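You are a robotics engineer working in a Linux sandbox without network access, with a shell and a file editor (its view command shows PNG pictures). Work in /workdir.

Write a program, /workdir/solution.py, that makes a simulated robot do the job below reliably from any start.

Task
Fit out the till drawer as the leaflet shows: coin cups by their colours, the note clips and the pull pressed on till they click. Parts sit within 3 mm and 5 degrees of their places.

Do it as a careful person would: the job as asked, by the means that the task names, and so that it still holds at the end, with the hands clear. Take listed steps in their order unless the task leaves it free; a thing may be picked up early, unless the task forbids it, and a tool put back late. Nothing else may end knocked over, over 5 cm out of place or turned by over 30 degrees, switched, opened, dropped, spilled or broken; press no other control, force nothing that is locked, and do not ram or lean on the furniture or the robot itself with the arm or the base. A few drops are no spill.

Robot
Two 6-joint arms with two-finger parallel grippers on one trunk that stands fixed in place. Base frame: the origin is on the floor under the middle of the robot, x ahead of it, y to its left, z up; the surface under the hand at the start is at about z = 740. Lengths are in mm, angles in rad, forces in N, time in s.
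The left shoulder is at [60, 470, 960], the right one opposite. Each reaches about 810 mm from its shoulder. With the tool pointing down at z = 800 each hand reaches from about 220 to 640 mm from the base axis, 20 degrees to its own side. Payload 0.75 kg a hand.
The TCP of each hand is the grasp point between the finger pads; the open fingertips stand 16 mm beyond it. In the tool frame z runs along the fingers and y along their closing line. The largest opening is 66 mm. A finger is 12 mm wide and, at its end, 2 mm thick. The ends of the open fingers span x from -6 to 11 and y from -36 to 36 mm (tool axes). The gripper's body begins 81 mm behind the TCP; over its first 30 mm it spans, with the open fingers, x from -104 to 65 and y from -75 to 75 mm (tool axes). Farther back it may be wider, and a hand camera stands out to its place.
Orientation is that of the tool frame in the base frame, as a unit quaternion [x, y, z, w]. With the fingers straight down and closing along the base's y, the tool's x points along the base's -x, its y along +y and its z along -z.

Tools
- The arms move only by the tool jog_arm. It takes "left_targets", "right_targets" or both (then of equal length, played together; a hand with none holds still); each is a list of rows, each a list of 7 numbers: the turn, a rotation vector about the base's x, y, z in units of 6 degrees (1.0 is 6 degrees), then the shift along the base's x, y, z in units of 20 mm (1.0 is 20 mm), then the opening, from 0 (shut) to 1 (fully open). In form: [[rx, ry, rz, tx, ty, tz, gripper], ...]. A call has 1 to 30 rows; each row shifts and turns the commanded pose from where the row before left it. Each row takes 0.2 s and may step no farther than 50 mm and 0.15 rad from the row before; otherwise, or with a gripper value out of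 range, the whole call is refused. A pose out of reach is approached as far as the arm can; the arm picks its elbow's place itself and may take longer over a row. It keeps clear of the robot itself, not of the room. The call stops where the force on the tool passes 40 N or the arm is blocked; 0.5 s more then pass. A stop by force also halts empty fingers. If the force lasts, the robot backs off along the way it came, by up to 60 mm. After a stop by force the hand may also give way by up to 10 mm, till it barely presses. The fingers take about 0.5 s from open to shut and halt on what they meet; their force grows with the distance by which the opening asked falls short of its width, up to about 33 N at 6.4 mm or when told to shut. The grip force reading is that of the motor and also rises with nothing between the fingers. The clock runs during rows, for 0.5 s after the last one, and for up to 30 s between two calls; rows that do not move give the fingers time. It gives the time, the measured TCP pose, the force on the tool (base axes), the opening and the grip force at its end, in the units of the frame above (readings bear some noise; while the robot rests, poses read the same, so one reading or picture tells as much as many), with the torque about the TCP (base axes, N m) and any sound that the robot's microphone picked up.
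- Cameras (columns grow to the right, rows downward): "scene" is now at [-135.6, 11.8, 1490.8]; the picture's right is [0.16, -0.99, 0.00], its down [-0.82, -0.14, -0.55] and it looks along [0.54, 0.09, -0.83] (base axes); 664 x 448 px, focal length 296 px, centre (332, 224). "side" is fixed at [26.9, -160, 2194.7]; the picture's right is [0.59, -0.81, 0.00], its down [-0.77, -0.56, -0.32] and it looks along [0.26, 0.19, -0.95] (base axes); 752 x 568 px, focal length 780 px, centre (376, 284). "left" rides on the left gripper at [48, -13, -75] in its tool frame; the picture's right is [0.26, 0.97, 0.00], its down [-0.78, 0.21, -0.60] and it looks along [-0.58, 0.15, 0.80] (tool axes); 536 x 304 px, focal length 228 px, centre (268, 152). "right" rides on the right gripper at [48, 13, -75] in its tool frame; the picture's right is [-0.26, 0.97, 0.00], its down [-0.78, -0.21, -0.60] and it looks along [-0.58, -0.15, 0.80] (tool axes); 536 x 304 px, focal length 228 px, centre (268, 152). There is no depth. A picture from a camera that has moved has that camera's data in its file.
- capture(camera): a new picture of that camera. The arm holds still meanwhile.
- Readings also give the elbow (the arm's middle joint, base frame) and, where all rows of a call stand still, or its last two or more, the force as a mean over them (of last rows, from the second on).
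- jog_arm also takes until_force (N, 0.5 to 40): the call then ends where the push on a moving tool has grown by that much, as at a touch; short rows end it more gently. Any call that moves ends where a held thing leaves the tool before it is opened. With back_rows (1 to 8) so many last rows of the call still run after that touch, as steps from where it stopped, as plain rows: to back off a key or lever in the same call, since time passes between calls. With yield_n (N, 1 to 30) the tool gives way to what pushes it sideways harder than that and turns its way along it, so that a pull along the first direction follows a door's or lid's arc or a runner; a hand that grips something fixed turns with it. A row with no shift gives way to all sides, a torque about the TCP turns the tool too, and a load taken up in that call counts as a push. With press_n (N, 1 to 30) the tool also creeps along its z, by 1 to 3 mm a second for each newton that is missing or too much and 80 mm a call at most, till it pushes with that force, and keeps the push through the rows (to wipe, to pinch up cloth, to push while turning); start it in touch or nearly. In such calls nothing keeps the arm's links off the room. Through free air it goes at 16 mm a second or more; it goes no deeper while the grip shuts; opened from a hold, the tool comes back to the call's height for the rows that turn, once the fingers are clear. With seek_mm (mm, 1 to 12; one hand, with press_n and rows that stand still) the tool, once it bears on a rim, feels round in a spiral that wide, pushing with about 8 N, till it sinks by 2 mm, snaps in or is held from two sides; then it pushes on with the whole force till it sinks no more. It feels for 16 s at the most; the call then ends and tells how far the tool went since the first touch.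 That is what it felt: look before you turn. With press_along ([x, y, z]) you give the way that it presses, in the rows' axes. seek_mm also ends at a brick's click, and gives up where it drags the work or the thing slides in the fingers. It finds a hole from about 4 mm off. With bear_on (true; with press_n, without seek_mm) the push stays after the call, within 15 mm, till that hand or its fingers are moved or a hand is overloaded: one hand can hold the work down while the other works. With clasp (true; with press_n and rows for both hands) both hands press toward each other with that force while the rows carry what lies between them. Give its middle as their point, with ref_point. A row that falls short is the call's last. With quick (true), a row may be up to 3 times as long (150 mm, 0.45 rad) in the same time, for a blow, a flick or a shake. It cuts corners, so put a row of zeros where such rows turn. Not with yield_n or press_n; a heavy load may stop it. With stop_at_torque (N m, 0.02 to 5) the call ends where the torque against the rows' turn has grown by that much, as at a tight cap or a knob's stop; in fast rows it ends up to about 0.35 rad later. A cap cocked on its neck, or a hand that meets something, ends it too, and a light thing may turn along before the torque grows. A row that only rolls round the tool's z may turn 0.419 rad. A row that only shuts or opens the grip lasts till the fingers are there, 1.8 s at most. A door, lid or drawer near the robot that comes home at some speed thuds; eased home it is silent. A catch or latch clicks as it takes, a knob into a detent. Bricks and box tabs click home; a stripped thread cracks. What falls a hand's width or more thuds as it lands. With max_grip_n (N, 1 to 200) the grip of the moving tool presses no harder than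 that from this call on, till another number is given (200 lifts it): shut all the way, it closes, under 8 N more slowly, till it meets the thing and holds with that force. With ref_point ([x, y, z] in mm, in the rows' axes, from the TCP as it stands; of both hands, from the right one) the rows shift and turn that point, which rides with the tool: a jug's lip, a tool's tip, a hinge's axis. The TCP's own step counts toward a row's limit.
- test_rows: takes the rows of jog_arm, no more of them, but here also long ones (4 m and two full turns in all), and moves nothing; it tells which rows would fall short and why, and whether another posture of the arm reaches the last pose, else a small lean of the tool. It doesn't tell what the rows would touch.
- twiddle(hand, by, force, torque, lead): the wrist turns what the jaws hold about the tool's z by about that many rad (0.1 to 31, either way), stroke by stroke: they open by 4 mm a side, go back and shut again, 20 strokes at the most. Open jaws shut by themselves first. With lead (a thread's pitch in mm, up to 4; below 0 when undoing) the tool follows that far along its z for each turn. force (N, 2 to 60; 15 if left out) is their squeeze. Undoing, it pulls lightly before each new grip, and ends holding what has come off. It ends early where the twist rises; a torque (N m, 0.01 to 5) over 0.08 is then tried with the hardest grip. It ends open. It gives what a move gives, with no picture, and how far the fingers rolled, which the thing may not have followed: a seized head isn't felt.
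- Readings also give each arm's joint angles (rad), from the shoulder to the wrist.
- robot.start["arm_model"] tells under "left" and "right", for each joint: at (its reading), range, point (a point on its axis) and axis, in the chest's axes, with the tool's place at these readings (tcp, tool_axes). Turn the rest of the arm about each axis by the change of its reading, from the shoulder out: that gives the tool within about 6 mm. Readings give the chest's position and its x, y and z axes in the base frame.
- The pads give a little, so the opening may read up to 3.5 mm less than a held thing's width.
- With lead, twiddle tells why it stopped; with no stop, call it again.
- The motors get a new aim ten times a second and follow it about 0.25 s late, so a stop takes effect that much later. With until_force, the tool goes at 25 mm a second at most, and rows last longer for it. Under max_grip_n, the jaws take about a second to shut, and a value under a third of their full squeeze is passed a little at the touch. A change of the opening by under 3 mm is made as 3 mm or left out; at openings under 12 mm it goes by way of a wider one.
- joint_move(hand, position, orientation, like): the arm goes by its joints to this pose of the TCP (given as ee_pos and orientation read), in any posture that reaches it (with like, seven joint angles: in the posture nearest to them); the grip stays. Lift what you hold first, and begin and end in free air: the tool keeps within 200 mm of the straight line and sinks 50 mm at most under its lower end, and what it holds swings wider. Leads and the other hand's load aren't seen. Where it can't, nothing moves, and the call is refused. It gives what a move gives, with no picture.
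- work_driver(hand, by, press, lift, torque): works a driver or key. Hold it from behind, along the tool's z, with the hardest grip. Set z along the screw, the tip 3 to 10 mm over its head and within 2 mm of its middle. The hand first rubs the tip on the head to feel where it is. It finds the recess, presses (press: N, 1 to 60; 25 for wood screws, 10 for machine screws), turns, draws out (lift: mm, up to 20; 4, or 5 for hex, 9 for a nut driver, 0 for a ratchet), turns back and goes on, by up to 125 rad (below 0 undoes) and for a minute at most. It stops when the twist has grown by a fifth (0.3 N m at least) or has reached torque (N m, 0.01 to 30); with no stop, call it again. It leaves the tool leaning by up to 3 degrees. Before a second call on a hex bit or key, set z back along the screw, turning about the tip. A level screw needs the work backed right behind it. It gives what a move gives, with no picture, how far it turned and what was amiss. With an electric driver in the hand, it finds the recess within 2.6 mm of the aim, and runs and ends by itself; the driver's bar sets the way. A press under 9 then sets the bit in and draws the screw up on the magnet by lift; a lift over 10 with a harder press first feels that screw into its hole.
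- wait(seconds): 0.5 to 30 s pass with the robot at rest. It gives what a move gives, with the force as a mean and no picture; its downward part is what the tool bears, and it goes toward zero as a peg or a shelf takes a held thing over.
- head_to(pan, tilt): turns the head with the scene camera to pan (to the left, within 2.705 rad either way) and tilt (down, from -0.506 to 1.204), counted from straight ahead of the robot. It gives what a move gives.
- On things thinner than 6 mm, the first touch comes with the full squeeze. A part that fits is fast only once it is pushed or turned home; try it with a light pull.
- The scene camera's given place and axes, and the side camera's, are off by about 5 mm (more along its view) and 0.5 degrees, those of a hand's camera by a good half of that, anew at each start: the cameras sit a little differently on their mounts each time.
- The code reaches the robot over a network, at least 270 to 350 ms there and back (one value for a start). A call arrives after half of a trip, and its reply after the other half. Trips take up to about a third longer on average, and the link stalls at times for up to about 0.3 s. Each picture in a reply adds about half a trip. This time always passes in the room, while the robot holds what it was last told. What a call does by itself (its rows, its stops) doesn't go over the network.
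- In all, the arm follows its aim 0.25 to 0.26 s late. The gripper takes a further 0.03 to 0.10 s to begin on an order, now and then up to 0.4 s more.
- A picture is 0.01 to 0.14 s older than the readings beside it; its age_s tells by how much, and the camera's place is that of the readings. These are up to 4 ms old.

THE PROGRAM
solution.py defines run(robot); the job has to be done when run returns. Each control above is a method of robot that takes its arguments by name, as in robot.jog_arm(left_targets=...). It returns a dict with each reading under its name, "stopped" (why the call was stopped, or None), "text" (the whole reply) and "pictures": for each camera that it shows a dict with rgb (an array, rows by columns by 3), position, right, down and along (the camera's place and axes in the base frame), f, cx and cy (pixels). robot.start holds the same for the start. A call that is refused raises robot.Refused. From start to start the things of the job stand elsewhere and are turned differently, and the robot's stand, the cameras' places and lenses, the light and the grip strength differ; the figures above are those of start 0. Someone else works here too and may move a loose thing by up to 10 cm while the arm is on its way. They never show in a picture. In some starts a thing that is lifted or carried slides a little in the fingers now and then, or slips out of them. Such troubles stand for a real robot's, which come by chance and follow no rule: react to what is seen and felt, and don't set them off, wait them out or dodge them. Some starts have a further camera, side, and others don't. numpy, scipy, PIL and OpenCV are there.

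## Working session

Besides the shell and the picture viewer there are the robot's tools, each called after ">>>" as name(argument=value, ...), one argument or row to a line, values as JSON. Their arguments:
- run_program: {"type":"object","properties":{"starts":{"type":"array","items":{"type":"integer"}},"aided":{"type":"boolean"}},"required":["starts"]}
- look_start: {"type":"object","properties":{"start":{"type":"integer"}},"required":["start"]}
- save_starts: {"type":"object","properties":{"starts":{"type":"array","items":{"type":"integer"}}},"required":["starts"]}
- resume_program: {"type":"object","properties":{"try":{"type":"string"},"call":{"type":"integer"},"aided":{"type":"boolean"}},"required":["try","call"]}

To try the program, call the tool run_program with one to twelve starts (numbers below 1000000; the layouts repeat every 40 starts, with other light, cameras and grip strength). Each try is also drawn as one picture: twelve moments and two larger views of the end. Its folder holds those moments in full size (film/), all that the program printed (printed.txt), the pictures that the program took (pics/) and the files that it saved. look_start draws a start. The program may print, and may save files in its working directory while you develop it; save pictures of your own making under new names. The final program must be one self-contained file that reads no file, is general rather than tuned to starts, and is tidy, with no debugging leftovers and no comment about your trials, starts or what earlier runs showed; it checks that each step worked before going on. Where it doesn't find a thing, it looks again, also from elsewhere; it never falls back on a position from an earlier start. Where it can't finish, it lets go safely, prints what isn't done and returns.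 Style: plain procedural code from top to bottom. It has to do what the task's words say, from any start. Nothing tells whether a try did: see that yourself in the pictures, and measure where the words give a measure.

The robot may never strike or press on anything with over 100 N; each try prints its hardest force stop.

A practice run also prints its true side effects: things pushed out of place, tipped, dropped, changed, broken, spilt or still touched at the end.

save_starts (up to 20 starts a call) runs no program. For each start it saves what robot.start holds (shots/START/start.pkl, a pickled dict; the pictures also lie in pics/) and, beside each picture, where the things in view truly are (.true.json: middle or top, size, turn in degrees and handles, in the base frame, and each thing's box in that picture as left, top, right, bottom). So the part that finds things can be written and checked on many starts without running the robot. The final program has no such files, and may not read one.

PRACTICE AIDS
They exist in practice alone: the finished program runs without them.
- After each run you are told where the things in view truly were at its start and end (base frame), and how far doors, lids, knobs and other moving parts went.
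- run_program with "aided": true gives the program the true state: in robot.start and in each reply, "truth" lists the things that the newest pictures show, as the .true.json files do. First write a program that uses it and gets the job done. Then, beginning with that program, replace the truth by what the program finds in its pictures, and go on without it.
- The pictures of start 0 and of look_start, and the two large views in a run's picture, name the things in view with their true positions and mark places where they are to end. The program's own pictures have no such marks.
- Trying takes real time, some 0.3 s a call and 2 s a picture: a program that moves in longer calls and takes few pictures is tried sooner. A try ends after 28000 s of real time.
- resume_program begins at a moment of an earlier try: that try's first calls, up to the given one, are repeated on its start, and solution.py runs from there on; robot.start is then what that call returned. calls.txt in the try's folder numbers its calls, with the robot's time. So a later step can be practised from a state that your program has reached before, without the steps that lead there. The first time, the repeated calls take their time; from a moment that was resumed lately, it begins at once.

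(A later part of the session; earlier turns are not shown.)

View /workdir/v/m.png

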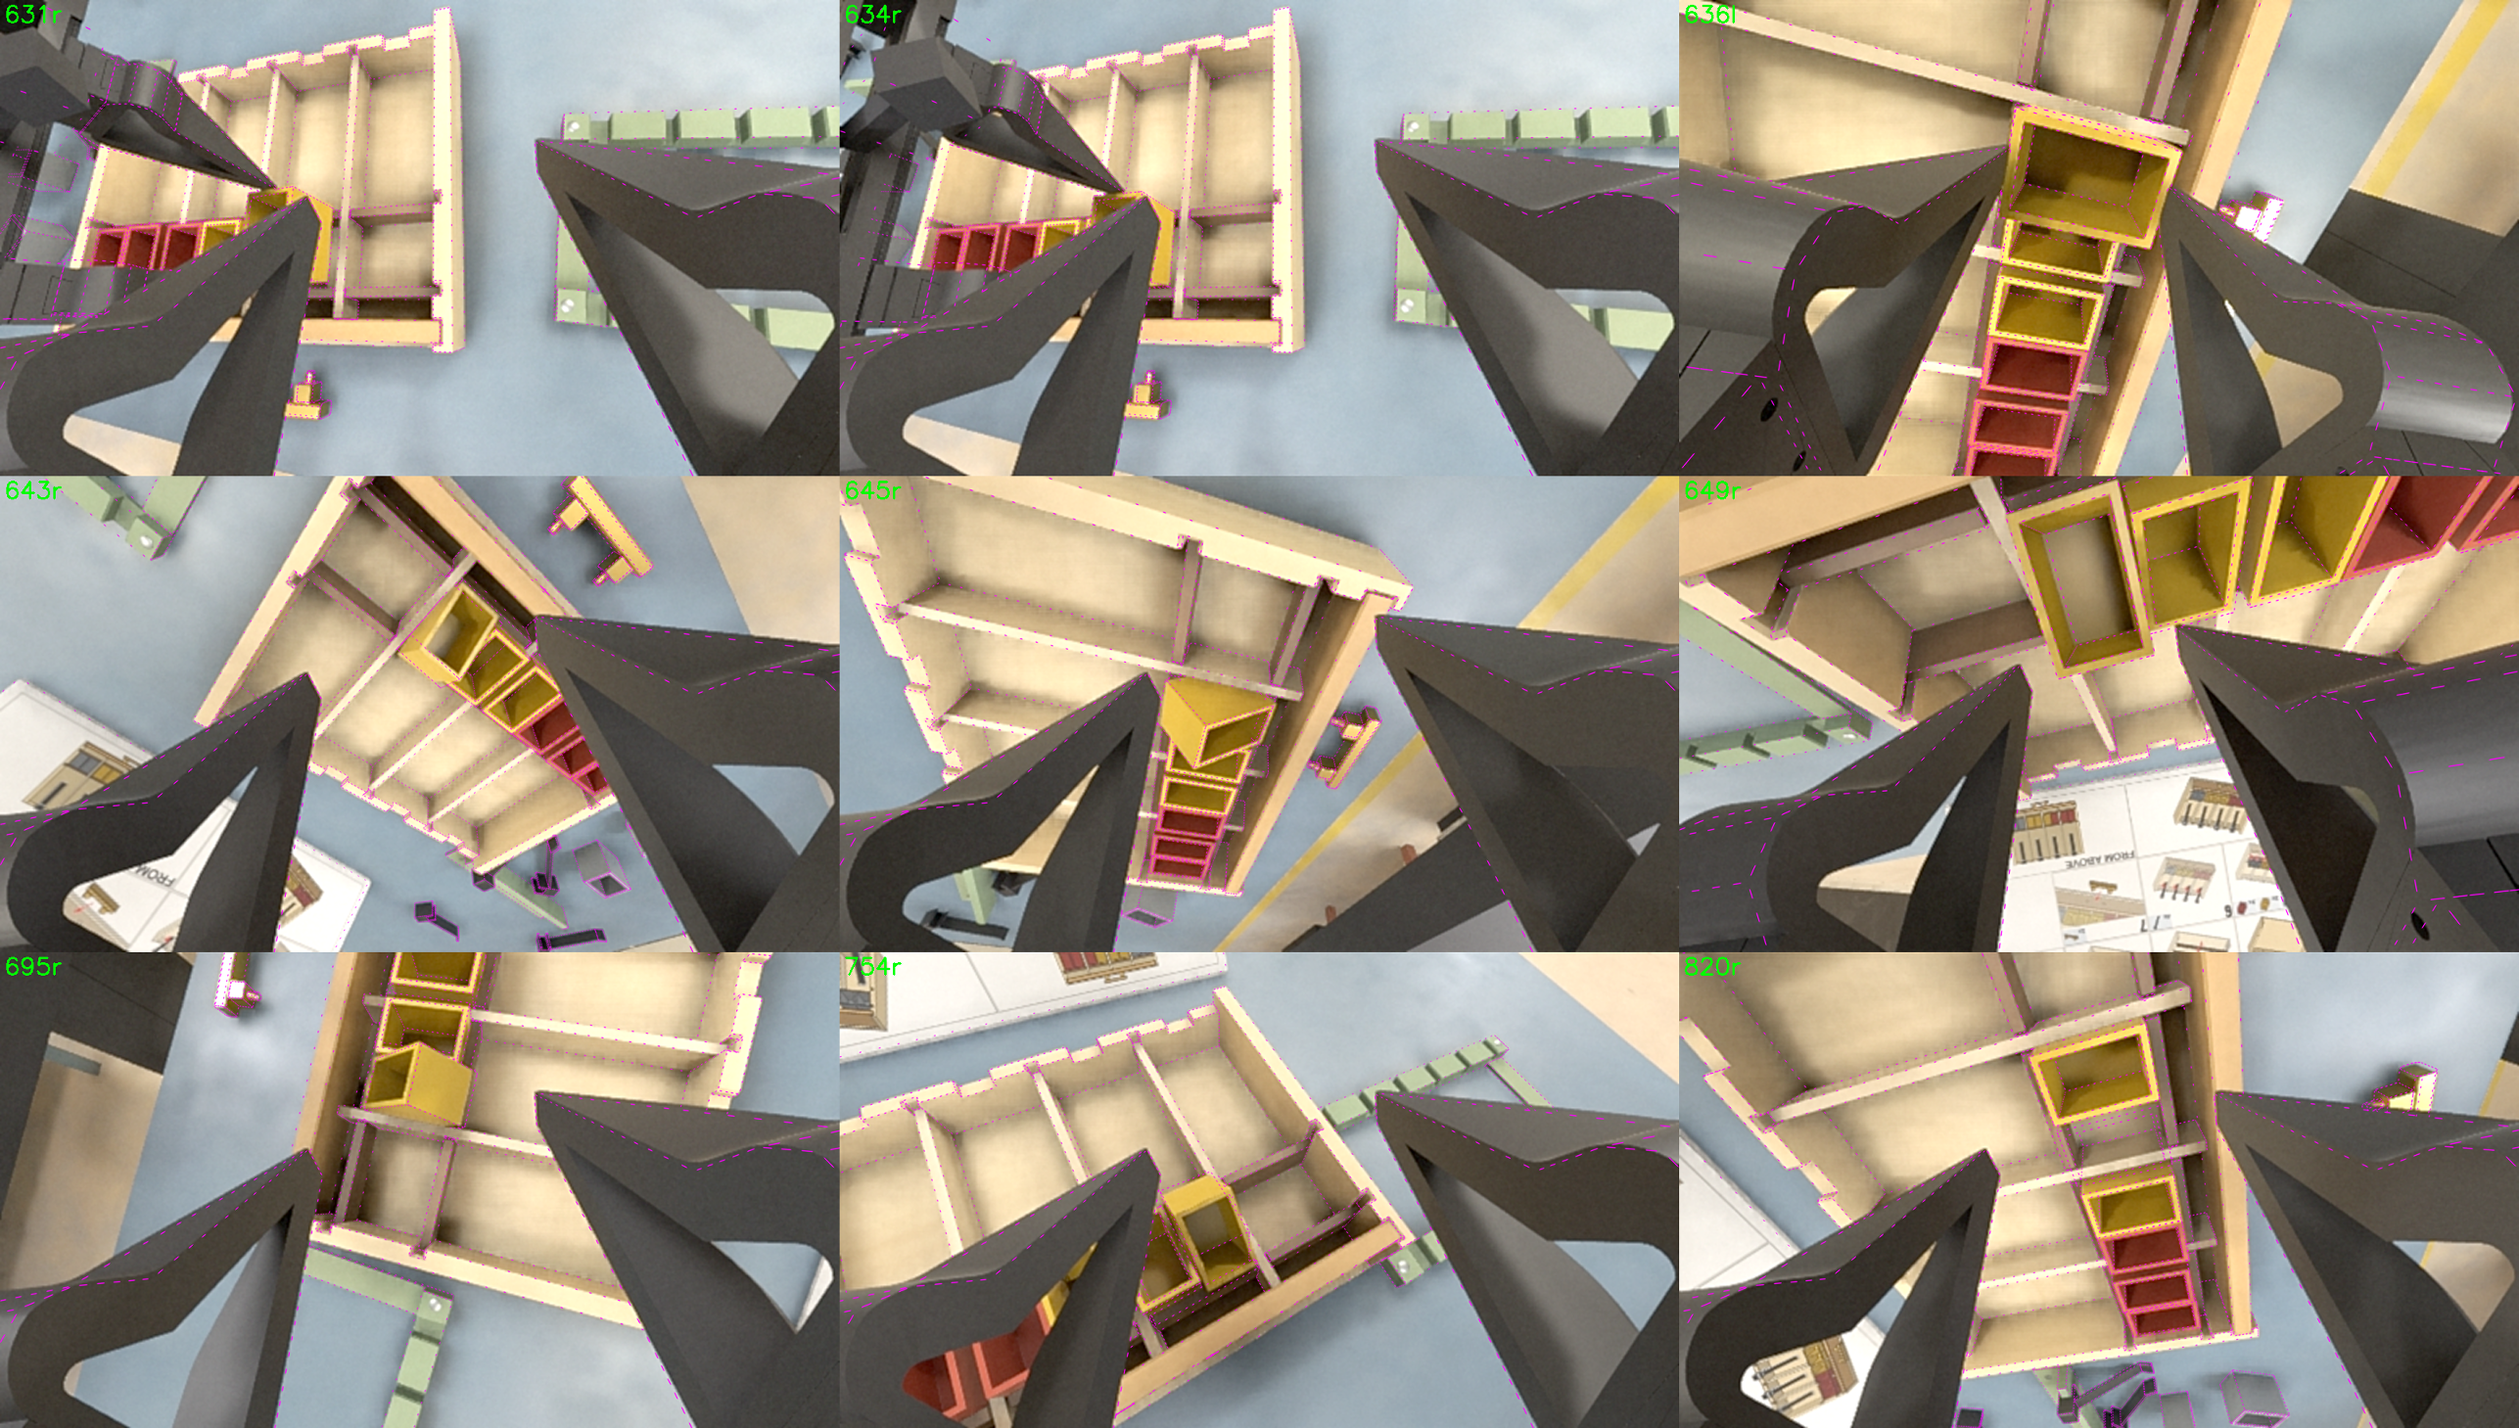

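```bash
cd /workdir; wc -l src/*.py; cat src/16_job.py
```

```text
    20 src/01_head.py
    93 src/02_geom.py
   112 src/03_solid.py
    89 src/04_shapes.py
   124 src/05_state.py
   170 src/06_edges.py
   220 src/07_find.py
   113 src/08_reach.py
   213 src/09_move.py
   339 src/10_look.py
   111 src/11_kinds.py
   124 src/12_plan.py
   231 src/13_handle.py
   199 src/14_box.py
   383 src/15_seat.py
   174 src/16_job.py
  2715 total
# ---------------------------------------------------------------- the job

def set_up(robot):
    vars(world).update(robot=robot, clicks=0, begun=False, overhang=0, unsought=False, last_trouble=None)
    world.upper_arm = solid([block(-30, 85, -35, 35, -20, 330)], 'black', 14)
    world.forearm = solid([block(-30, 30, -35, 35, -30, 320)], 'black', 10)
    world.arms = [add_arm('left', 1, robot.start), add_arm('right', -1, robot.start)]
    world.box_room = solid([block(-175, 175, -170, 140, 0, 60)], 'birch', 40)
    add_node('platform', None, np.eye(4), spread_of(0, 0), solid([block(-300, PLATFORM, -650, 650, 700, PLATFORM_TOP)], 'black', 40))
    world.kinds = make_kinds()
    world.places = list_places()
    world.box, *world.fixtures = (add_thing(world.kinds[name]) for name in ('box', 'leaflet', 'rail', 'rack'))
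    world.parts = [add_thing(place.kind) for place in world.places]
    for name in {part.name for part in world.parts}:
        study(world.kinds[name])
    for arm in world.arms:
        joint_move(arm, parking(arm))
        arm.parked = True
    robot.head_to(pan=.05, tilt=.93)
    world.scene = add_node('scene', None, np.eye(4), spread_of((5, 5, 8), .5))
    world.scene.M = camera_frame(snap(world.scene))
    world.first_cov, world.first_frames = world.cov.copy(), [node.M for node in world.nodes]


def forget_all():
    """Goes back to what was known before the first look."""
    world.cov = world.first_cov.copy()
    for node, M in zip(world.nodes, world.first_frames):
        node.M = M
    for arm in world.arms:
        arm.offset, arm.slack = np.zeros((2, 6))
        imagine(arm)


def calibrate():
    """Learns the errors of joints and cameras from looks at the box. That holds only if the box has stood still meanwhile."""
    box, scene = world.box, world.scene
    first_view = inv(pose(scene)) @ pose(box)
    for arm in world.arms:
        look(arm.camera)
        for distance in (280, 240, 200, 180, 180, 180):
            go_and_see(pose(box)[:3, 3] + [*rng.normal(size=2) * 30, 25], [box], [arm], distance, distance / 5)
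            look(arm.camera, box)
        dev_note('offsets', arm.name, arm.offset / DEG, np.sqrt(np.diag(world.cov)[arm.slot]) / DEG)  # dev
        park(arm)
        snap(scene)
        fit = match(scene, box, pose(scene) @ first_view, box.kind.leeway / 4)
        dev_fit(scene, box, fit, 'still')  # dev
        if quality(fit) < box.kind.fair or np.abs(apply(frame_of(fit.twist), RIM) - RIM).max() > 2.5:
            raise Trouble('the box has been moved')


def survey():
    """Finds the things."""
    for arm in world.arms:
        park(arm)
    forget_all()
    snap(world.scene)
    outline_table(world.scene)
    detect(world.scene, [world.box, *world.fixtures])
    detect(world.scene, [part for part in world.parts if part.kind.plain])
    if world.box.M is None:
        raise Trouble('the box was not found')
    calibrate()
    for fixture in world.fixtures[1:]:
        if known(fixture):
            explore(pose(fixture)[:3, 3])
    take_stock()
    world.begun, world.overhang = True, 60
    dev_survey()  # dev
    return True


def recover():
    """Gets the hands up and away from whatever they were at."""
    for arm in world.arms:
        if arm.M[Z, Z] < -.4 and arm.M[Z, 3] < TABLE + 100:
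            if not arm.held and arm.opening < arm.width:
                set_fingers(arm, arm.width + 10)
            lift(arm, TABLE + 125 - arm.M[Z, 3])


def try_to(step, *details):
    """Takes a step and gives its outcome. Whatever goes wrong in it, it says so and gets the hands clear."""
    for action in (lambda: step(*details), recover, recover):
        try:
            return action()
        except Exception as trouble:
            if not isinstance(trouble, Trouble): dev_note('CRASH', traceback.format_exc())  # dev
            complain(trouble)


def fetch(place, whim):
    """Takes up a loose part that suits the place, once the box is in reach and clear of strays. Gives the arm that holds it, or None."""
    parts = strays() or [part for part in loose_parts() if part.kind is place.kind]
    if not parts:
        world.unsought = True
        raise Trouble('no %s is to be found' % place.kind.name)
    for part in parts:
        if lies_in(part, place) and not (place.kind.snaps and place.refits):
            return expect_in(place, part, 2)
        if part.misses > 2:
            return make_room(part, world.places[place.number:])
        if part.kind is not place.kind:
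            return move_aside(part, [(world.box_room, pose(world.box))])
    onward, awkward = onward_costs(place), reach_costs(pose(world.box)[None], place, 0)[0] > 5
    if not strays() and (onward.min() == np.inf or awkward and place.box_tries <= whim):
        bring_box(world.places[place.number:])
        place.box_tries += 1
        return None
    part, arm, index, extra = best_pick(parts, onward, whim)
    if not take(part, arm, index, extra):
        return None
    if astray(part, place) < 8 and height(part, place) < place.kind.entry + 2 and not draw_out(arm, place):
        return leave_in(arm, place)
    take_up(arm)
    return arm


def advance(place, whim):
    """Does the next thing that brings a part nearer to the place. True once the part is home."""
    find_lost()
    if place.part is None:
        arm = next((arm for arm in world.arms if arm.held), None) or fetch(place, whim)
        if arm is None:
            return False
        part = arm.held
        if part.kind is not place.kind or strays():
            return put_away(arm)
        costs = direct_costs(arm, place)
        dev_note('direct', costs)  # dev
        if change_grip(arm, place, costs.min() - 2):
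            return False
        if costs.min() == np.inf:
            return put_away(arm)
        seat(arm, place, place.kind.alike[costs.argmin()])
    return place.part is not None and finish(place)


def next_place():
    return next((place for place in world.places if not place.done), None)


def work_on(place):
    if place.tries == 0:
        place.clicks = world.clicks
    place.done = try_to(advance, place, place.tries // 5)
    place.tries += 1


def rest_arms():
    if known(world.box):
        empty_hands()
    for arm in world.arms:
        park(arm)
    return True


def do_job():
    if not any(try_to(survey) for _ in range(5)):
        return
    any(try_to(bring_box, world.places) is not None for _ in range(3))
    while (place := next_place()) and place.tries < 35:
        work_on(place)
    if known(world.box) and over_table(apply(pose(world.box), RIM)).min() < -15:
        any(try_to(bring_box, []) is not None for _ in range(3))


def run(robot):
    set_up(robot)
    do_job()
    any(try_to(rest_arms) for _ in range(3))
    left_over = [place.kind.name for place in world.places if not place.done]
    print('Not done: ' + ', '.join(left_over) if left_over else 'The till drawer is fitted out.')
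```

```bash
cd /workdir; cat src/13_handle.py
```

```text
# ---------------------------------------------------------------- taking, passing and setting down

def grasp_of(part):
    """The index of the listed grasp that is nearest to the way in which the part is held."""
    probes = np.array([PAD, PAD + [20, 0, 0], PAD - [0, 0, 30]])
    return norm(apply(part.kind.grasps.frames, probes) - apply(inv(part.M), probes), axis=2).sum(1).argmin()


def close_on(arm, part, index):
    """Shuts the fingers on the part. The pads centre it and turn it square to themselves."""
    grasp, width = part.kind.grasps.frames[index], part.kind.grasps.widths[index]
    set_fingers(arm, 0, max_grip_n=part.kind.force)
    dev_note('closed', arm.name, part.name, width, arm.width)  # dev
    if not width - 5.5 < arm.width < width + 2.5:
        part.leads = np.minimum(part.leads, 3)
        set_fingers(arm, width + 14)
        raise Trouble('the fingers did not close on the %s as they should' % part.name)
    M = inv(arm.M) @ pose(part)
    across, pinch = (M @ grasp)[:3, Y], apply(M @ grasp, PAD)
    square = frame_of(np.r_[0, 0, 0, np.cross(across, [0, 1, 0])])
    M = shift(*pinch * [1, 0, 1]) @ square @ shift(*-pinch) @ M
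    if part.parent is not None and part.parent.side:
        part.parent.held = None
    put(part, arm, arm.M @ M, spread_of((1, .15, 1), (.25, 1.5, .15)), arm.M @ shift(*PAD))
    arm.held, part.width = part, min(arm.width, width - .7)


def let_go(arm, extra=10):
    """Opens the fingers; the part stays where it is."""
    part, arm.held = arm.held, None
    put(part, None, pose(part), spread_of((1.5, 1.5, 1), (1, 1, 1.5)))
    set_fingers(arm, part.width + 1 + extra)


def take(part, arm, index, extra):
    """Comes down on a part that rests, and grips it."""
    grasp, width = part.kind.grasps.frames[index], part.kind.grasps.widths[index]
    park(other(arm))
    arm.opening, expected = 66., pose(part)
    travel(arm, shift(z=HOVER) @ expected @ grasp)
    loosen(part, part.kind.leeway / 16)
    seen, inspected, part.inspected = look(arm.camera, part), part.inspected, False
    if not (inspected if seen is None else seen) or certainty(part) < 3:
        part.inspected = inspect(part) or seen
        if not part.inspected:
            lose(part)
            raise Trouble('the %s is not where it was' % part.name)
        part.leads = part.leads + 1
        return False
    if np.abs(apply(pose(part), part.shape.corners) - apply(expected, part.shape.corners)).max() > 12:
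        return False
    arm.opening, across = min(width + extra, 66), (pose(part) @ grasp)[:3, Y]
    up = unit([0, 0, 1] - across[Z] * across)
    slide(arm, shift(*30 * up) @ pose(part) @ grasp, 15)
    if look(arm.camera, part) is False:
        lift(arm, 40)
        return False
    part.misses += 1
    slide(arm, shift(*14 * up) @ pose(part) @ grasp, 10)
    if norm(gap(arm.M, shift(*14 * up) @ pose(part) @ grasp)[:3]) > 2:
        settle(arm, shift(*14 * up) @ pose(part) @ grasp, -up, 1)
    slide(arm, pose(part) @ grasp, 5)
    try:
        if norm(gap(arm.M, pose(part) @ grasp)[:3]) > 4:
            raise Trouble('the fingers met something on the way to the %s' % part.name)
        close_on(arm, part, index)
    except Trouble:
        lift(arm)
        loosen(part, *leeway(part))
        raise
    part.misses = 0
    return True


def take_up(arm):
    """Lifts the held part. One that lies near the table's edge is brought inward on the way, where there is room."""
    spot = pose(arm.held)[:3, 3]
    outward = world.table[(world.table @ [*spot[:2], 1]).argmax(), :2]
    top = shift(*-outward * np.clip(100 - over_table(spot), 0, 70), HOVER) @ arm.M
    for bend in (shift(z=straight) @ arm.M for straight in (14, 48, HOVER)):
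        frames = np.vstack([between(wanted(arm), bend, 6), between(bend, top, 8)])
        path = backward(arm.side, frames)
        if strain(arm, frames[6:]).max() < np.inf and arm_room(arm, path[7:], 6).min() > 5 and np.abs(np.diff(path, axis=0)).max() < .4:
            return jog(arm, paced(arm.side, path, 15))
    lift(arm)


def check_held(arm):
    """Looks how the part lies in the fingers."""
    part = arm.held
    loosen(part, spread_of((1.5, 0, 1.5), (0, 1.5, 0)), arm.M @ shift(*PAD))
    return look(arm.camera, part)


def pass_on(giver, index, M):
    """The other hand takes the part by the given grasp, with the giver's tool at frame M."""
    taker, part = other(giver), giver.held
    grasp, width = part.kind.grasps.frames[index], part.kind.grasps.widths[index]
    park(taker)
    travel(giver, M)
    check_held(giver)
    taker.opening = min(width + 20, 66)
    travel(taker, pose(part) @ grasp @ shift(z=-55))
    look(taker.camera, part)
    slide(taker, pose(part) @ grasp @ shift(z=-25))
    look(taker.camera, part)
    slide(taker, pose(part) @ grasp @ shift(z=-7), 8)
    slide(taker, pose(part) @ grasp, 5)
    given = part.width
    try:
        close_on(taker, part, index)
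    except Trouble:
        slide(taker, taker.M @ shift(z=-55))
        raise
    set_fingers(giver, given + 16)
    slide(giver, giver.M @ shift(z=-55))
    park(giver)


def set_down(arm, M):
    """Sets the held part down so that it rests at frame M."""
    part = arm.held
    park(other(arm))
    box_was = pose(world.box)
    travel(arm, shift(z=HOVER) @ M @ inv(part.M))
    check_held(arm)
    if in_box(M[:3, 3]):
        M = pose(world.box) @ inv(box_was) @ M
    slide(arm, shift(z=8) @ M @ inv(part.M))
    slide(arm, shift(z=-1.5) @ M @ inv(part.M), 4, learning=0)
    let_go(arm)
    lift(arm)


def put_away(arm):
    """Sets the held part down in any way in which it can rest; a little short of the table where the fingers stand out."""
    part = arm.held
    holds, keep_off = [(arm, inv(part.M), part.width)], [(world.box_room, pose(world.box))]
    for rise in (0, 4, 8, 20):
        for rest in [part.kind.rests[k] for k in np.argsort(part.kind.rest_costs[:, grasp_of(part)])] + part.kind.landings:
            M = free_spot(part, shift(z=rise) @ rest, holds, keep_off)
            if M is not None:
                set_down(arm, M)
                return put(part, None, shift(z=-rise) @ M, part.kind.leeway / 4)
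    raise Trouble('no free spot for the %s' % part.name)


def empty_hands():
    for arm in world.arms:
        if arm.held:
            put_away(arm)


def plan_nudge(arm, part, count=12000):
    """The best way for the arm to shift a part toward more room and nearer to an arm.
    It drags the part by a grasp that need not be square, or else pushes it with shut fingers."""
    skin, others, grasps = apply(pose(part), part.shape.skin), bodies_on_table(part), part.kind.grasps
    index, skews = rng.integers(len(grasps.frames), size=4 * count), rng.uniform(-1, 1, (4 * count, 3)) * [.25, .25, .7]
    pads = pose(part) @ grasps.frames[index] @ shift(*PAD)
    pads[:, :3, :3] = Rotation.from_rotvec(skews).as_matrix() @ pads[:, :3, :3]
    tools, middle = pads @ shift(*-PAD), skin.mean(0)
    able = np.flatnonzero((descent_strain(arm, tools) < np.inf) & (tools[:, Z, Z] < -.55))[:900]
    able = np.resize(able[stance_cost(arm, tools[able], 0, others) < np.inf], count)
    heading, length, run_up, extra = rng.uniform([-np.pi, 20, 8, 8], [np.pi, 90, 35, 30], (count, 4)).T
    ways, pushes = spin(Z, heading)[:, :3, X], rng.random(count) < .4
    moves, openings = ways * length[:, None], np.where(pushes, 0, np.minimum(grasps.widths[index[able]] + extra, 66))
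    starts, ends = shifts(-ways * (pushes * run_up)[:, None]) @ tools[able], shifts(moves) @ tools[able]
    room = room_around(rng.choice(skin, 80) + moves[:, None] + [0, 0, 3], others, 20, -np.inf).min(1)
    passage = room_around(rng.choice(skin, 80) + moves[:, None] * rng.random((80, 1)) + [0, 0, 3], others, 0, -np.inf).min(1)
    lever = np.abs(np.cross(pads[able, :3, 3] - middle, ways)[:, Z])
    losses = norm((middle + moves - [400, np.copysign(330, middle[Y]), 0]) * [.2, .12, 0], axis=1) + pads[able, Z, 3] / 5
    losses += np.where(pushes, 9 + lever / 3, 10 * norm(skews[able], axis=1)) + np.where(room > 0, -room / 2 - 3 * passage, np.inf)
    losses[(passage < -2) & in_box(middle)] = np.inf
    best = cheapest(descent_strain(arm, starts) + descent_strain(arm, ends) + losses, 900)
    costs = losses[best] + 2 * stance_cost(arm, starts[best], openings[best], bodies_on_table()) + stance_cost(arm, ends[best], openings[best], others)
    return [(costs[k], arm, starts[best[k]], ends[best[k]], openings[best[k]]) for k in cheapest(costs, 1)]


def nudge(part):
    """Shifts a part that cannot be taken where it lies."""
    choices = [choice for arm in world.arms for choice in plan_nudge(arm, part)]
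    if not choices:
        lose(part)
        raise Trouble('the %s can be neither taken nor shifted' % part.name)
    _, arm, start, end, opening = min(choices, key=lambda choice: choice[0])
    dev_note('MARK', 'NUDGE', gap(start, end)[:3].round(), opening)  # dev
    park(other(arm))
    arm.opening = opening
    travel(arm, shift(z=HOVER) @ start)
    slide(arm, shift(z=25) @ start)
    settle(arm, shift(z=18) @ start, -np.eye(3)[Z], 1)
    lose(part)
    slide(arm, start, 5, learning=0)
    set_fingers(arm, 0, max_grip_n=part.kind.force)
    for M in (start, end):
        slide(arm, shift(z=8 if opening else 0) @ M, 5, learning=0)
    set_fingers(arm, opening)
    lift(arm)


def change_grip(arm, place, limit):
    """Passes the held part on or sets it down, if that leads home at a cost under the limit.
    Each kind of change that is tried costs more from then on, so that no way is tried for ever."""
    part, kind, grasps, side = arm.held, place.kind, place.kind.grasps, int(arm is world.arms[1])
    for _ in range(8):
        taking = onward_costs(place) + grasps.costs
        passing = np.where(kind.apart[grasp_of(part)], place.passing[side] + taking[1 - side], np.inf)
        setting = place.setting[side, :, :, None] + (kind.rest_costs + kind.rest_costs[:, [grasp_of(part)]])[:, None] + taking
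        dev_note('change', passing.min(), setting.min())  # dev
        if min(passing.min(), setting.min()) >= limit:
            break
        if passing.min() < setting.min():
            for index in cheapest(passing, 10):
                place.passing[side] += .5
                M = meeting(arm, grasps.frames[index], grasps.widths[index])
                if M is not None:
                    try:
                        pass_on(arm, index, M)
                    except Trouble:
                        place.passing[side] += 4
                        raise
                    return True
        else:
            rest, taker, _ = np.unravel_index(setting.argmin(), setting.shape)
            for index in cheapest(setting[rest, taker], 5):
                place.setting[side, rest, taker] += 2
                M = free_spot(part, kind.rests[rest], [(arm, inv(part.M), part.width), (world.arms[taker], grasps.frames[index], grasps.widths[index])])
                if M is not None:
                    set_down(arm, M)
                    return True
    return False
```

```bash
cd /workdir; cat src/15_seat.py
```

```text
# ---------------------------------------------------------------- seating a part

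# Where a part does not go in, the aim is moved by so many mm across its way.
SIDE_STEPS = 1.6 * np.array([(0, 0), (0, 0), (0, 1), (0, -1), (1, 0), (-1, 0)])


def way_in(place):
    return pose(world.box)[:3, :3] @ place.way


def on_the_way(place, short):
    """Where the part is to be, counted from its place, when it is that far short of it."""
    return place.aim - short * place.way - max(short - place.bend, 0) * place.wall / 4


def aim_doubt(part, place):
    """How unsure the part's place is against the box; along the way in, that counts less."""
    return corner_doubt(part, relation(part, world.box)[1], (np.eye(3) - .45 * np.outer(place.way, place.way)) @ place.M[:3, :3])


def misfit(part, place):
    """The frame, in the box's axes at the place, by which the part is off it."""
    frames = inv(shift(*place.M[:3, 3])) @ inv(pose(world.box)) @ pose(part) @ part.kind.alike
    frames[:, :3, :3] = frames[:, :3, :3] @ place.M[:3, :3].T
    return frames[np.trace(frames, 0, 1, 2).argmax()]


def miss(part, place):
    """How far the part's corners are from where they belong, in the box's axes."""
    corners = part.shape.corners.reshape(-1, 3) @ place.M[:3, :3].T
    return apply(misfit(part, place), corners) - corners


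def height(part, place):
    """How far the part's proudest corner still has to go."""
    return -(miss(part, place) @ place.way).min()


def astray(part, place):
    """How far the part's worst corner is out of line with its way in."""
    off = miss(part, place)
    return np.abs((off - on_the_way(place, -(off @ place.way).mean())) * (1 - np.abs(place.way))).max()


def is_adrift(part, place):
    """Whether the first cup of a pair stands so far off its wall that the second has no room."""
    return place.mate is None and miss(part, place).mean(0) @ place.wall < -1.3


def lies_in(part, place):
    """Whether a part that counts as loose is in the place as it should be."""
    return (part.kind is place.kind and certainty(part) > 3 and height(part, place) < 2.5
            and np.abs(miss(part, place)).max() < 5 and not is_adrift(part, place))


def watch(arm):
    """Looks at the held part with its own hand's camera, and with the other hand's if that has come to watch."""
    see_box(arm.camera, arm.held)
    if not other(arm).parked and other(arm).opening:
        look(other(arm).camera, arm.held)
        check_box()


def measure(arm, place, afresh):
    """Looks from more places, till it is well known how the held part lies over the box."""
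    part, way = arm.held, way_in(place)
    watch(arm)
    for n in range(3):
        dev_note('doubt', aim_doubt(part, place))  # dev
        if aim_doubt(part, place) < .65 and part.seen and world.box.seen and (n or not afresh):
            break
        arm.sweep = [way * (place.kind.entry + 12), way * -30]
        try:
            inspect(part, world.box)
        finally:
            arm.sweep = ()
        check_box()


def tool_for(part, place, short):
    """The tool frame that puts the held part that far short of its place."""
    frames = pose(world.box) @ shift(*on_the_way(place, short)) @ place.M @ part.kind.alike
    return frames[np.einsum('nij,ij->n', frames[:, :3, :3], pose(part)[:3, :3]).argmax()] @ inv(part.M)


def line_up(arm, place):
    """Brings the held part in line with its place, just short of it."""
    for n in range(7):
        settle(arm, tool_for(arm.held, place, place.kind.entry + 3), way_in(place), max(1 / (n + 1), .3))
        watch(arm) if n < 2 else see_box(arm.camera)
        dev_note('aim', miss(arm.held, place).min(0), miss(arm.held, place).max(0))  # dev
        if astray(arm.held, place) < .7 + .2 * n:
            break
    dev_truth('before')  # dev


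def is_past(arm, place, level):
    """Whether the held part, which has been in touch with its place, has gone in beyond that level."""
    part = arm.held
    loosen(part, spread_of((1, 0, 1), (0, 2, 0)), arm.M @ shift(*PAD))
    loosen(world.box, spread_of((1, 1 + 3 * place.way[Y], 0), (0, 0, .3)), pose(world.box))
    dev_note('pressed', height(part, place), DEV.last.get(arm.name + '_wrist_force'))  # dev
    watch(arm)
    dev_note('height', miss(part, place).min(0), miss(part, place).max(0))  # dev
    dev_truth('pressed')  # dev
    return height(part, place) < level or clicked(place)


def is_guided(arm, place):
    return is_past(arm, place, place.kind.guided)


def clicked(place):
    return place.kind.snaps and world.clicks > place.clicks


def weave(arm, place, level, ways):
    """Goes a little past a level, slowly and weaving by three twists, so that each end of the part finds its way."""
    part, steps, goal = arm.held, np.arange(56), pose(world.box) @ shift(*place.M[:3, 3])
    waves = np.minimum(1, steps[::-1, None] / 6) * np.sin(np.outer(steps, [1.05, .65, .4]))
    frames = between(tool_for(part, place, level + 2), tool_for(part, place, level - 6), len(steps))
    jog(arm, backward(arm.side, goal @ [frame_of(twist) for twist in waves @ ways] @ inv(goal) @ frames), 0)
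    slide(arm, tool_for(part, place, level - 9), 2.5, learning=0)


def interlock(arm, place):
    """Weaves where the part meets the dividers or its notch, wider each time, till it goes on."""
    level, ways = place.kind.crossing
    past = height(arm.held, place) < level - 2.5 or clicked(place)
    for width in (2.5, 3.5, 4.5):
        if not past:
            slide(arm, tool_for(arm.held, place, level + 4), 3, learning=0)
            weave(arm, place, level, width * np.array(ways))
            past = is_past(arm, place, level - 2.5)
    return past


def squeeze(arm, place):
    """The hands press toward each other, harder each time, till the held part clicks."""
    way = way_in(place)
    for force in range(12, 37, 4):
        if arm.held and not clicked(place):
            dev_note('MARK', 'P%d' % force)  # dev
            try:
                send(shove(arm, force * (way - [0, 0, .12])), shove(other(arm), force * (-.9 * way - [0, 0, .18])))
            except Trouble as trouble:
                complain(trouble)


def press_against_hand(arm, place):
    """Presses the held part home while the other hand holds the box. A part that does not click is drawn back out."""
    helper, part = other(arm), arm.held
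    costs = holding_costs(helper, *bodies_of(arm))
    if costs.min() == np.inf:
        return False
    try:
        grip_box(helper, back_wall_grasps()[0][costs.argmin()], 10)
        squeeze(arm, place)
    except Trouble as trouble:
        complain(trouble)
    if arm.held and not clicked(place):
        slide(arm, shift(*-16 * way_in(place)) @ arm.M, 4, learning=0)
    release_box([helper] * (helper.opening < 66))
    if not arm.held:
        raise Trouble('the %s is lost' % part.name)
    return is_guided(arm, place) and clicked(place)


def insert(arm, place, again):
    """Takes the lined-up part in. One that is caught at its entry would turn in the fingers, and so is not pressed."""
    kind, way, place.clicks = place.kind, way_in(place), world.clicks
    sideways, turn = np.eye(3, 6)[place.way == 0], np.r_[0, 0, 0, place.way] / kind.shape.radius
    for level in (kind.entry, kind.entry - 5):
        weave(arm, place, level, np.vstack([sideways * (1.2 + .5 * again), turn * again]))
        guided = is_guided(arm, place)
        if guided or height(arm.held, place) > kind.entry - 3:
            break
    if not guided or kind.crossing and not interlock(arm, place):
        return False
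    if place.wall.any():
        slide(arm, tool_for(arm.held, place, 9), 3, learning=0)
        slide(arm, tool_for(arm.held, place, 2), 3, learning=0)
        return is_past(arm, place, 12)
    if not kind.push:
        return not kind.snaps or clicked(place) or press_against_hand(arm, place)
    press(arm, way, 12, kind.entry)
    guided = is_guided(arm, place)
    if guided and kind.snaps and not clicked(place):
        press(arm, way, kind.push, 10)
        dev_note('pushed', DEV.last.get(arm.name + '_wrist_force'))  # dev
    press(arm, way, 1, 0)
    return guided


def expect_in(place, part, proud):
    """Takes the part to be in the place, and to stand out of it by up to that much."""
    place.part = part
    home = pose(world.box) @ shift(*place.M[:3, 3]) @ inv(misfit(part, place)) @ shift(*-place.M[:3, 3]) @ inv(pose(world.box)) @ pose(part)
    put(part, world.box, shift(*-proud / 2 * way_in(place)) @ home, *seated_spread(place, max(proud / 2, 1)))


def leave_in(arm, place):
    """Lets go of the part in its place, and looks at it from above."""
    part = arm.held
    let_go(arm, 5)
    expect_in(place, part, max(height(part, place), 0) if part.kind.push else 3)
    lift(arm, 12)
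    lift(arm, HOVER - 12)
    set_fingers(arm, 66)
    see_box(arm.camera, part)


def comes_free(arm, step):
    """Shifts the held part away from the box. If it sticks, so that the box comes along, both are put back."""
    start = arm.M
    slide(arm, shift(*step) @ start, 8, learning=0)
    if look(arm.camera) is not False or not other(arm).parked and look(other(arm).camera):
        learn_sag(arm, 1)
        return True
    dev_note('MARK', 'STUCK')  # dev
    slide(arm, start, 6, learning=0)
    loosen(world.box, *leeway(world.box))
    return False


def draw_out(arm, place):
    """Takes the held part back out of its place. False if it sticks there."""
    part, entry = arm.held, place.kind.entry
    for _ in range(3):
        if not comes_free(arm, -way_in(place) * (entry + 12 + (miss(part, place) @ place.way).max())):
            break
        is_guided(arm, place)
        if (miss(part, place) @ place.way).max() < -entry - 2:
            return True
    return False


def join_front():
    """From now on the front counts as a piece of the box, so that its edges and holes tell where the box is."""
    place = next(place for place in world.places if place.kind.name == 'front')
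    offset = np.r_[np.clip(place.part.M[X, 3], -1.2, 1.2), place.M[1:3, 3]]
    world.box.shape, place.part.M = joined(world.box.kind.shape, place.kind.shape, offset), shift(*offset)
    world.places[-1].beyond = offset * [1, 0, 0]


def seat(arm, place, turn):
    """Brings the held part over its place and tries till it goes in. If it does not, it is set down to be taken anew."""
    part, entry = arm.held, place.kind.entry
    if place.way[Y]:
        join_front()
    park(other(arm))
    travel(arm, shift(z=max(HOVER + (entry + 14) * place.way[Z], 15)) @ goal_of(place, entry + 14) @ turn @ inv(part.M))
    check_held(arm)
    for attempt, step in enumerate(SIDE_STEPS):
        place.aim = place.beyond + step @ np.eye(3)[place.way == 0]
        slide(arm, tool_for(part, place, entry + 12), 8)
        measure(arm, place, attempt)
        line_up(arm, place)
        if attempt and direct_costs(arm, place).min() == np.inf:
            break
        if insert(arm, place, attempt > 0) or not draw_out(arm, place):
            return leave_in(arm, place)
        part.leads = np.minimum(part.leads, 2 if part.kind.holder else 8)
        if place.mate:
            place.mate.done, place.mate.part.seen = False, None
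            raise Trouble('the %s does not go in beside its mate' % part.name)
    complain('the %s does not go in' % part.name)
    lift(arm)
    put_away(arm)


def point_at(spots):
    """Brings shut fingertips over the highest spot in the box that they can get at; a spot is a point and a turn.
    Gives the arm and its tool frame at that spot, in the box's axes."""
    leans = [spin(Z, turn) @ spin(X, a) @ spin(Y, np.pi + b) @ shift(*-TIP)
             for turn in (0, np.pi) for a in np.linspace(-.8, .8, 9) for b in np.linspace(-.8, .8, 9)]
    choices = []
    for point, yaw in spots:
        frames = shift(*point) @ spin(Z, yaw) @ leans
        for arm in world.arms:
            costs = stance_cost(arm, shift(z=5) @ pose(world.box) @ frames, 0, bodies_on_table()) - point[Z]
            choices.append((costs.min() + arm.parked, arm, frames[costs.argmin()]))
    cost, arm, frame = min(choices, key=lambda choice: choice[0])
    if cost == np.inf:
        return None, None
    park(other(arm))
    travel(arm, shift(z=max(40, 70 - apply(frame, TIP)[Z])) @ pose(world.box) @ frame)
    see_box(arm.camera)
    set_fingers(arm, 0)
    return arm, frame


def look_back(arm, place):
    """Lifts the fingertips off the part in its place, and looks at it."""
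    lift(arm)
    set_fingers(arm, 66)
    expect_in(place, place.part, max(height(place.part, place), 0))
    see_box(arm.camera, place.part)


def poke(place, force):
    """Presses with shut fingertips where the part stands proudest."""
    part = place.part
    M = shift(*place.M[:3, 3]) @ misfit(part, place) @ place.M @ shift(*-place.M[:3, :3].T @ place.M[:3, 3])
    arm, frame = point_at([(apply(M, np.array(point)), yaw + twist_of(place.M)[5]) for point, yaw in part.kind.pokes])
    if arm is None:
        raise Trouble('the %s cannot be pressed' % part.name)
    slide(arm, shift(z=6) @ pose(world.box) @ frame)
    settle(arm, shift(z=4) @ pose(world.box) @ frame, place.way, 1)
    way = bearing(arm, place.way) if part.kind.snaps else place.way
    for push in sorted({min(force, 18), min(force, 30)}):
        press(arm, way, push, height(part, place) + 20)
    dev_note('pushed', DEV.last.get(arm.name + '_wrist_force'))  # dev
    press(arm, way, 1, 0)
    look_back(arm, place)


def close_up(place):
    """Pushes a cup against its wall with shut fingertips; low down, so that it does not tip. False where they have no room."""
    drift = -miss(place.part, place).mean(0) @ place.wall
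    face = place.M[:3, 3] - (16 + drift) * place.wall - [0, 0, 11]
    arm, frame = point_at([(face - 9.5 * place.wall, 0), (face - 5.5 * place.wall, np.pi / 2)])
    if arm is None:
        return False
    dev_note('MARK', 'CLOSE%.1f' % drift)  # dev
    slide(arm, shift(z=36) @ pose(world.box) @ frame)
    settle(arm, shift(z=34) @ pose(world.box) @ frame, place.way, 1)
    for ahead in (0, drift + 8, 0):
        slide(arm, shift(z=5) @ pose(world.box) @ shift(*ahead * place.wall) @ frame, 3, learning=0)
    look_back(arm, place)
    return True


def pinch(place):
    """Squeezes the pull against the front."""
    grasps = np.array([shift(x, FRONT_SLOT - 12, FLOOR + 26) @ spin(Y, np.pi + lean) @ spin(Z, turn) @ shift(*-PAD)
                       for x in (-13, 13) for lean in (-.5, -.25, 0, .25, .5) for turn in (0, np.pi)])
    costs = np.array([stance_cost(arm, pose(world.box) @ grasps, 50, bodies_on_table()) for arm in world.arms])
    if costs.min() == np.inf:
        raise Trouble('the pull cannot be pressed')
    side, index = np.unravel_index((costs + rng.random(costs.shape)).argmin(), costs.shape)
    arm = world.arms[side]
    park(other(arm))
    grip_box(arm, grasps[index], 37)
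    send(standing(arm, 4))
    release_box([arm])
    expect_in(place, place.part, 0)
    see_box(arm.camera, place.part)


def finish(place):
    """Checks the part in its place and presses it home where it is not. False if it has to come out again."""
    part = place.part
    for n in range(4):
        if not clicked(place) and (not part.seen or is_adrift(part, place) or height(part, place) > 1.8 + 2 * part.kind.snaps):
            loosen(part, *seated_spread(place, 2))
            seen = any([inspect(part), inspect(part)])
            check_box()
            if not seen:
                lose(part)
                break
        dev_note('RESULT', part.name, part.seen, clicked(place), miss(part, place).min(0), miss(part, place).max(0))  # dev
        dev_truth('after')  # dev
        askew = np.ptp(miss(part, place) @ place.way) > min(20, part.shape.radius / 3)
        if CFG.get('close') and n == 0 and place.wall.any() and not place.mate and close_up(place): continue  # dev
        if is_adrift(part, place) and not askew and n < 3 and close_up(place):
            continue
        not_home = height(part, place) > 2.7 or part.kind.snaps and place.refits < 2
        if not clicked(place) and (askew or is_adrift(part, place) or n == 3 and not_home):
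            put(part, None, pose(part), spread_of(1.5, 1))
            place.refits += n == 3
            break
        if clicked(place) or not part.kind.snaps and height(part, place) < 1.8 + .4 * n:
            return True
        if n == 3:
            print('Not sure: the %s is fully in, but no click was heard.' % part.name)
            return True
        if place.way[Y]:
            pinch(place)
        else:
            poke(place, max(part.kind.push, 6) + 2 + 2 * n)
    place.part = None
    return False
```

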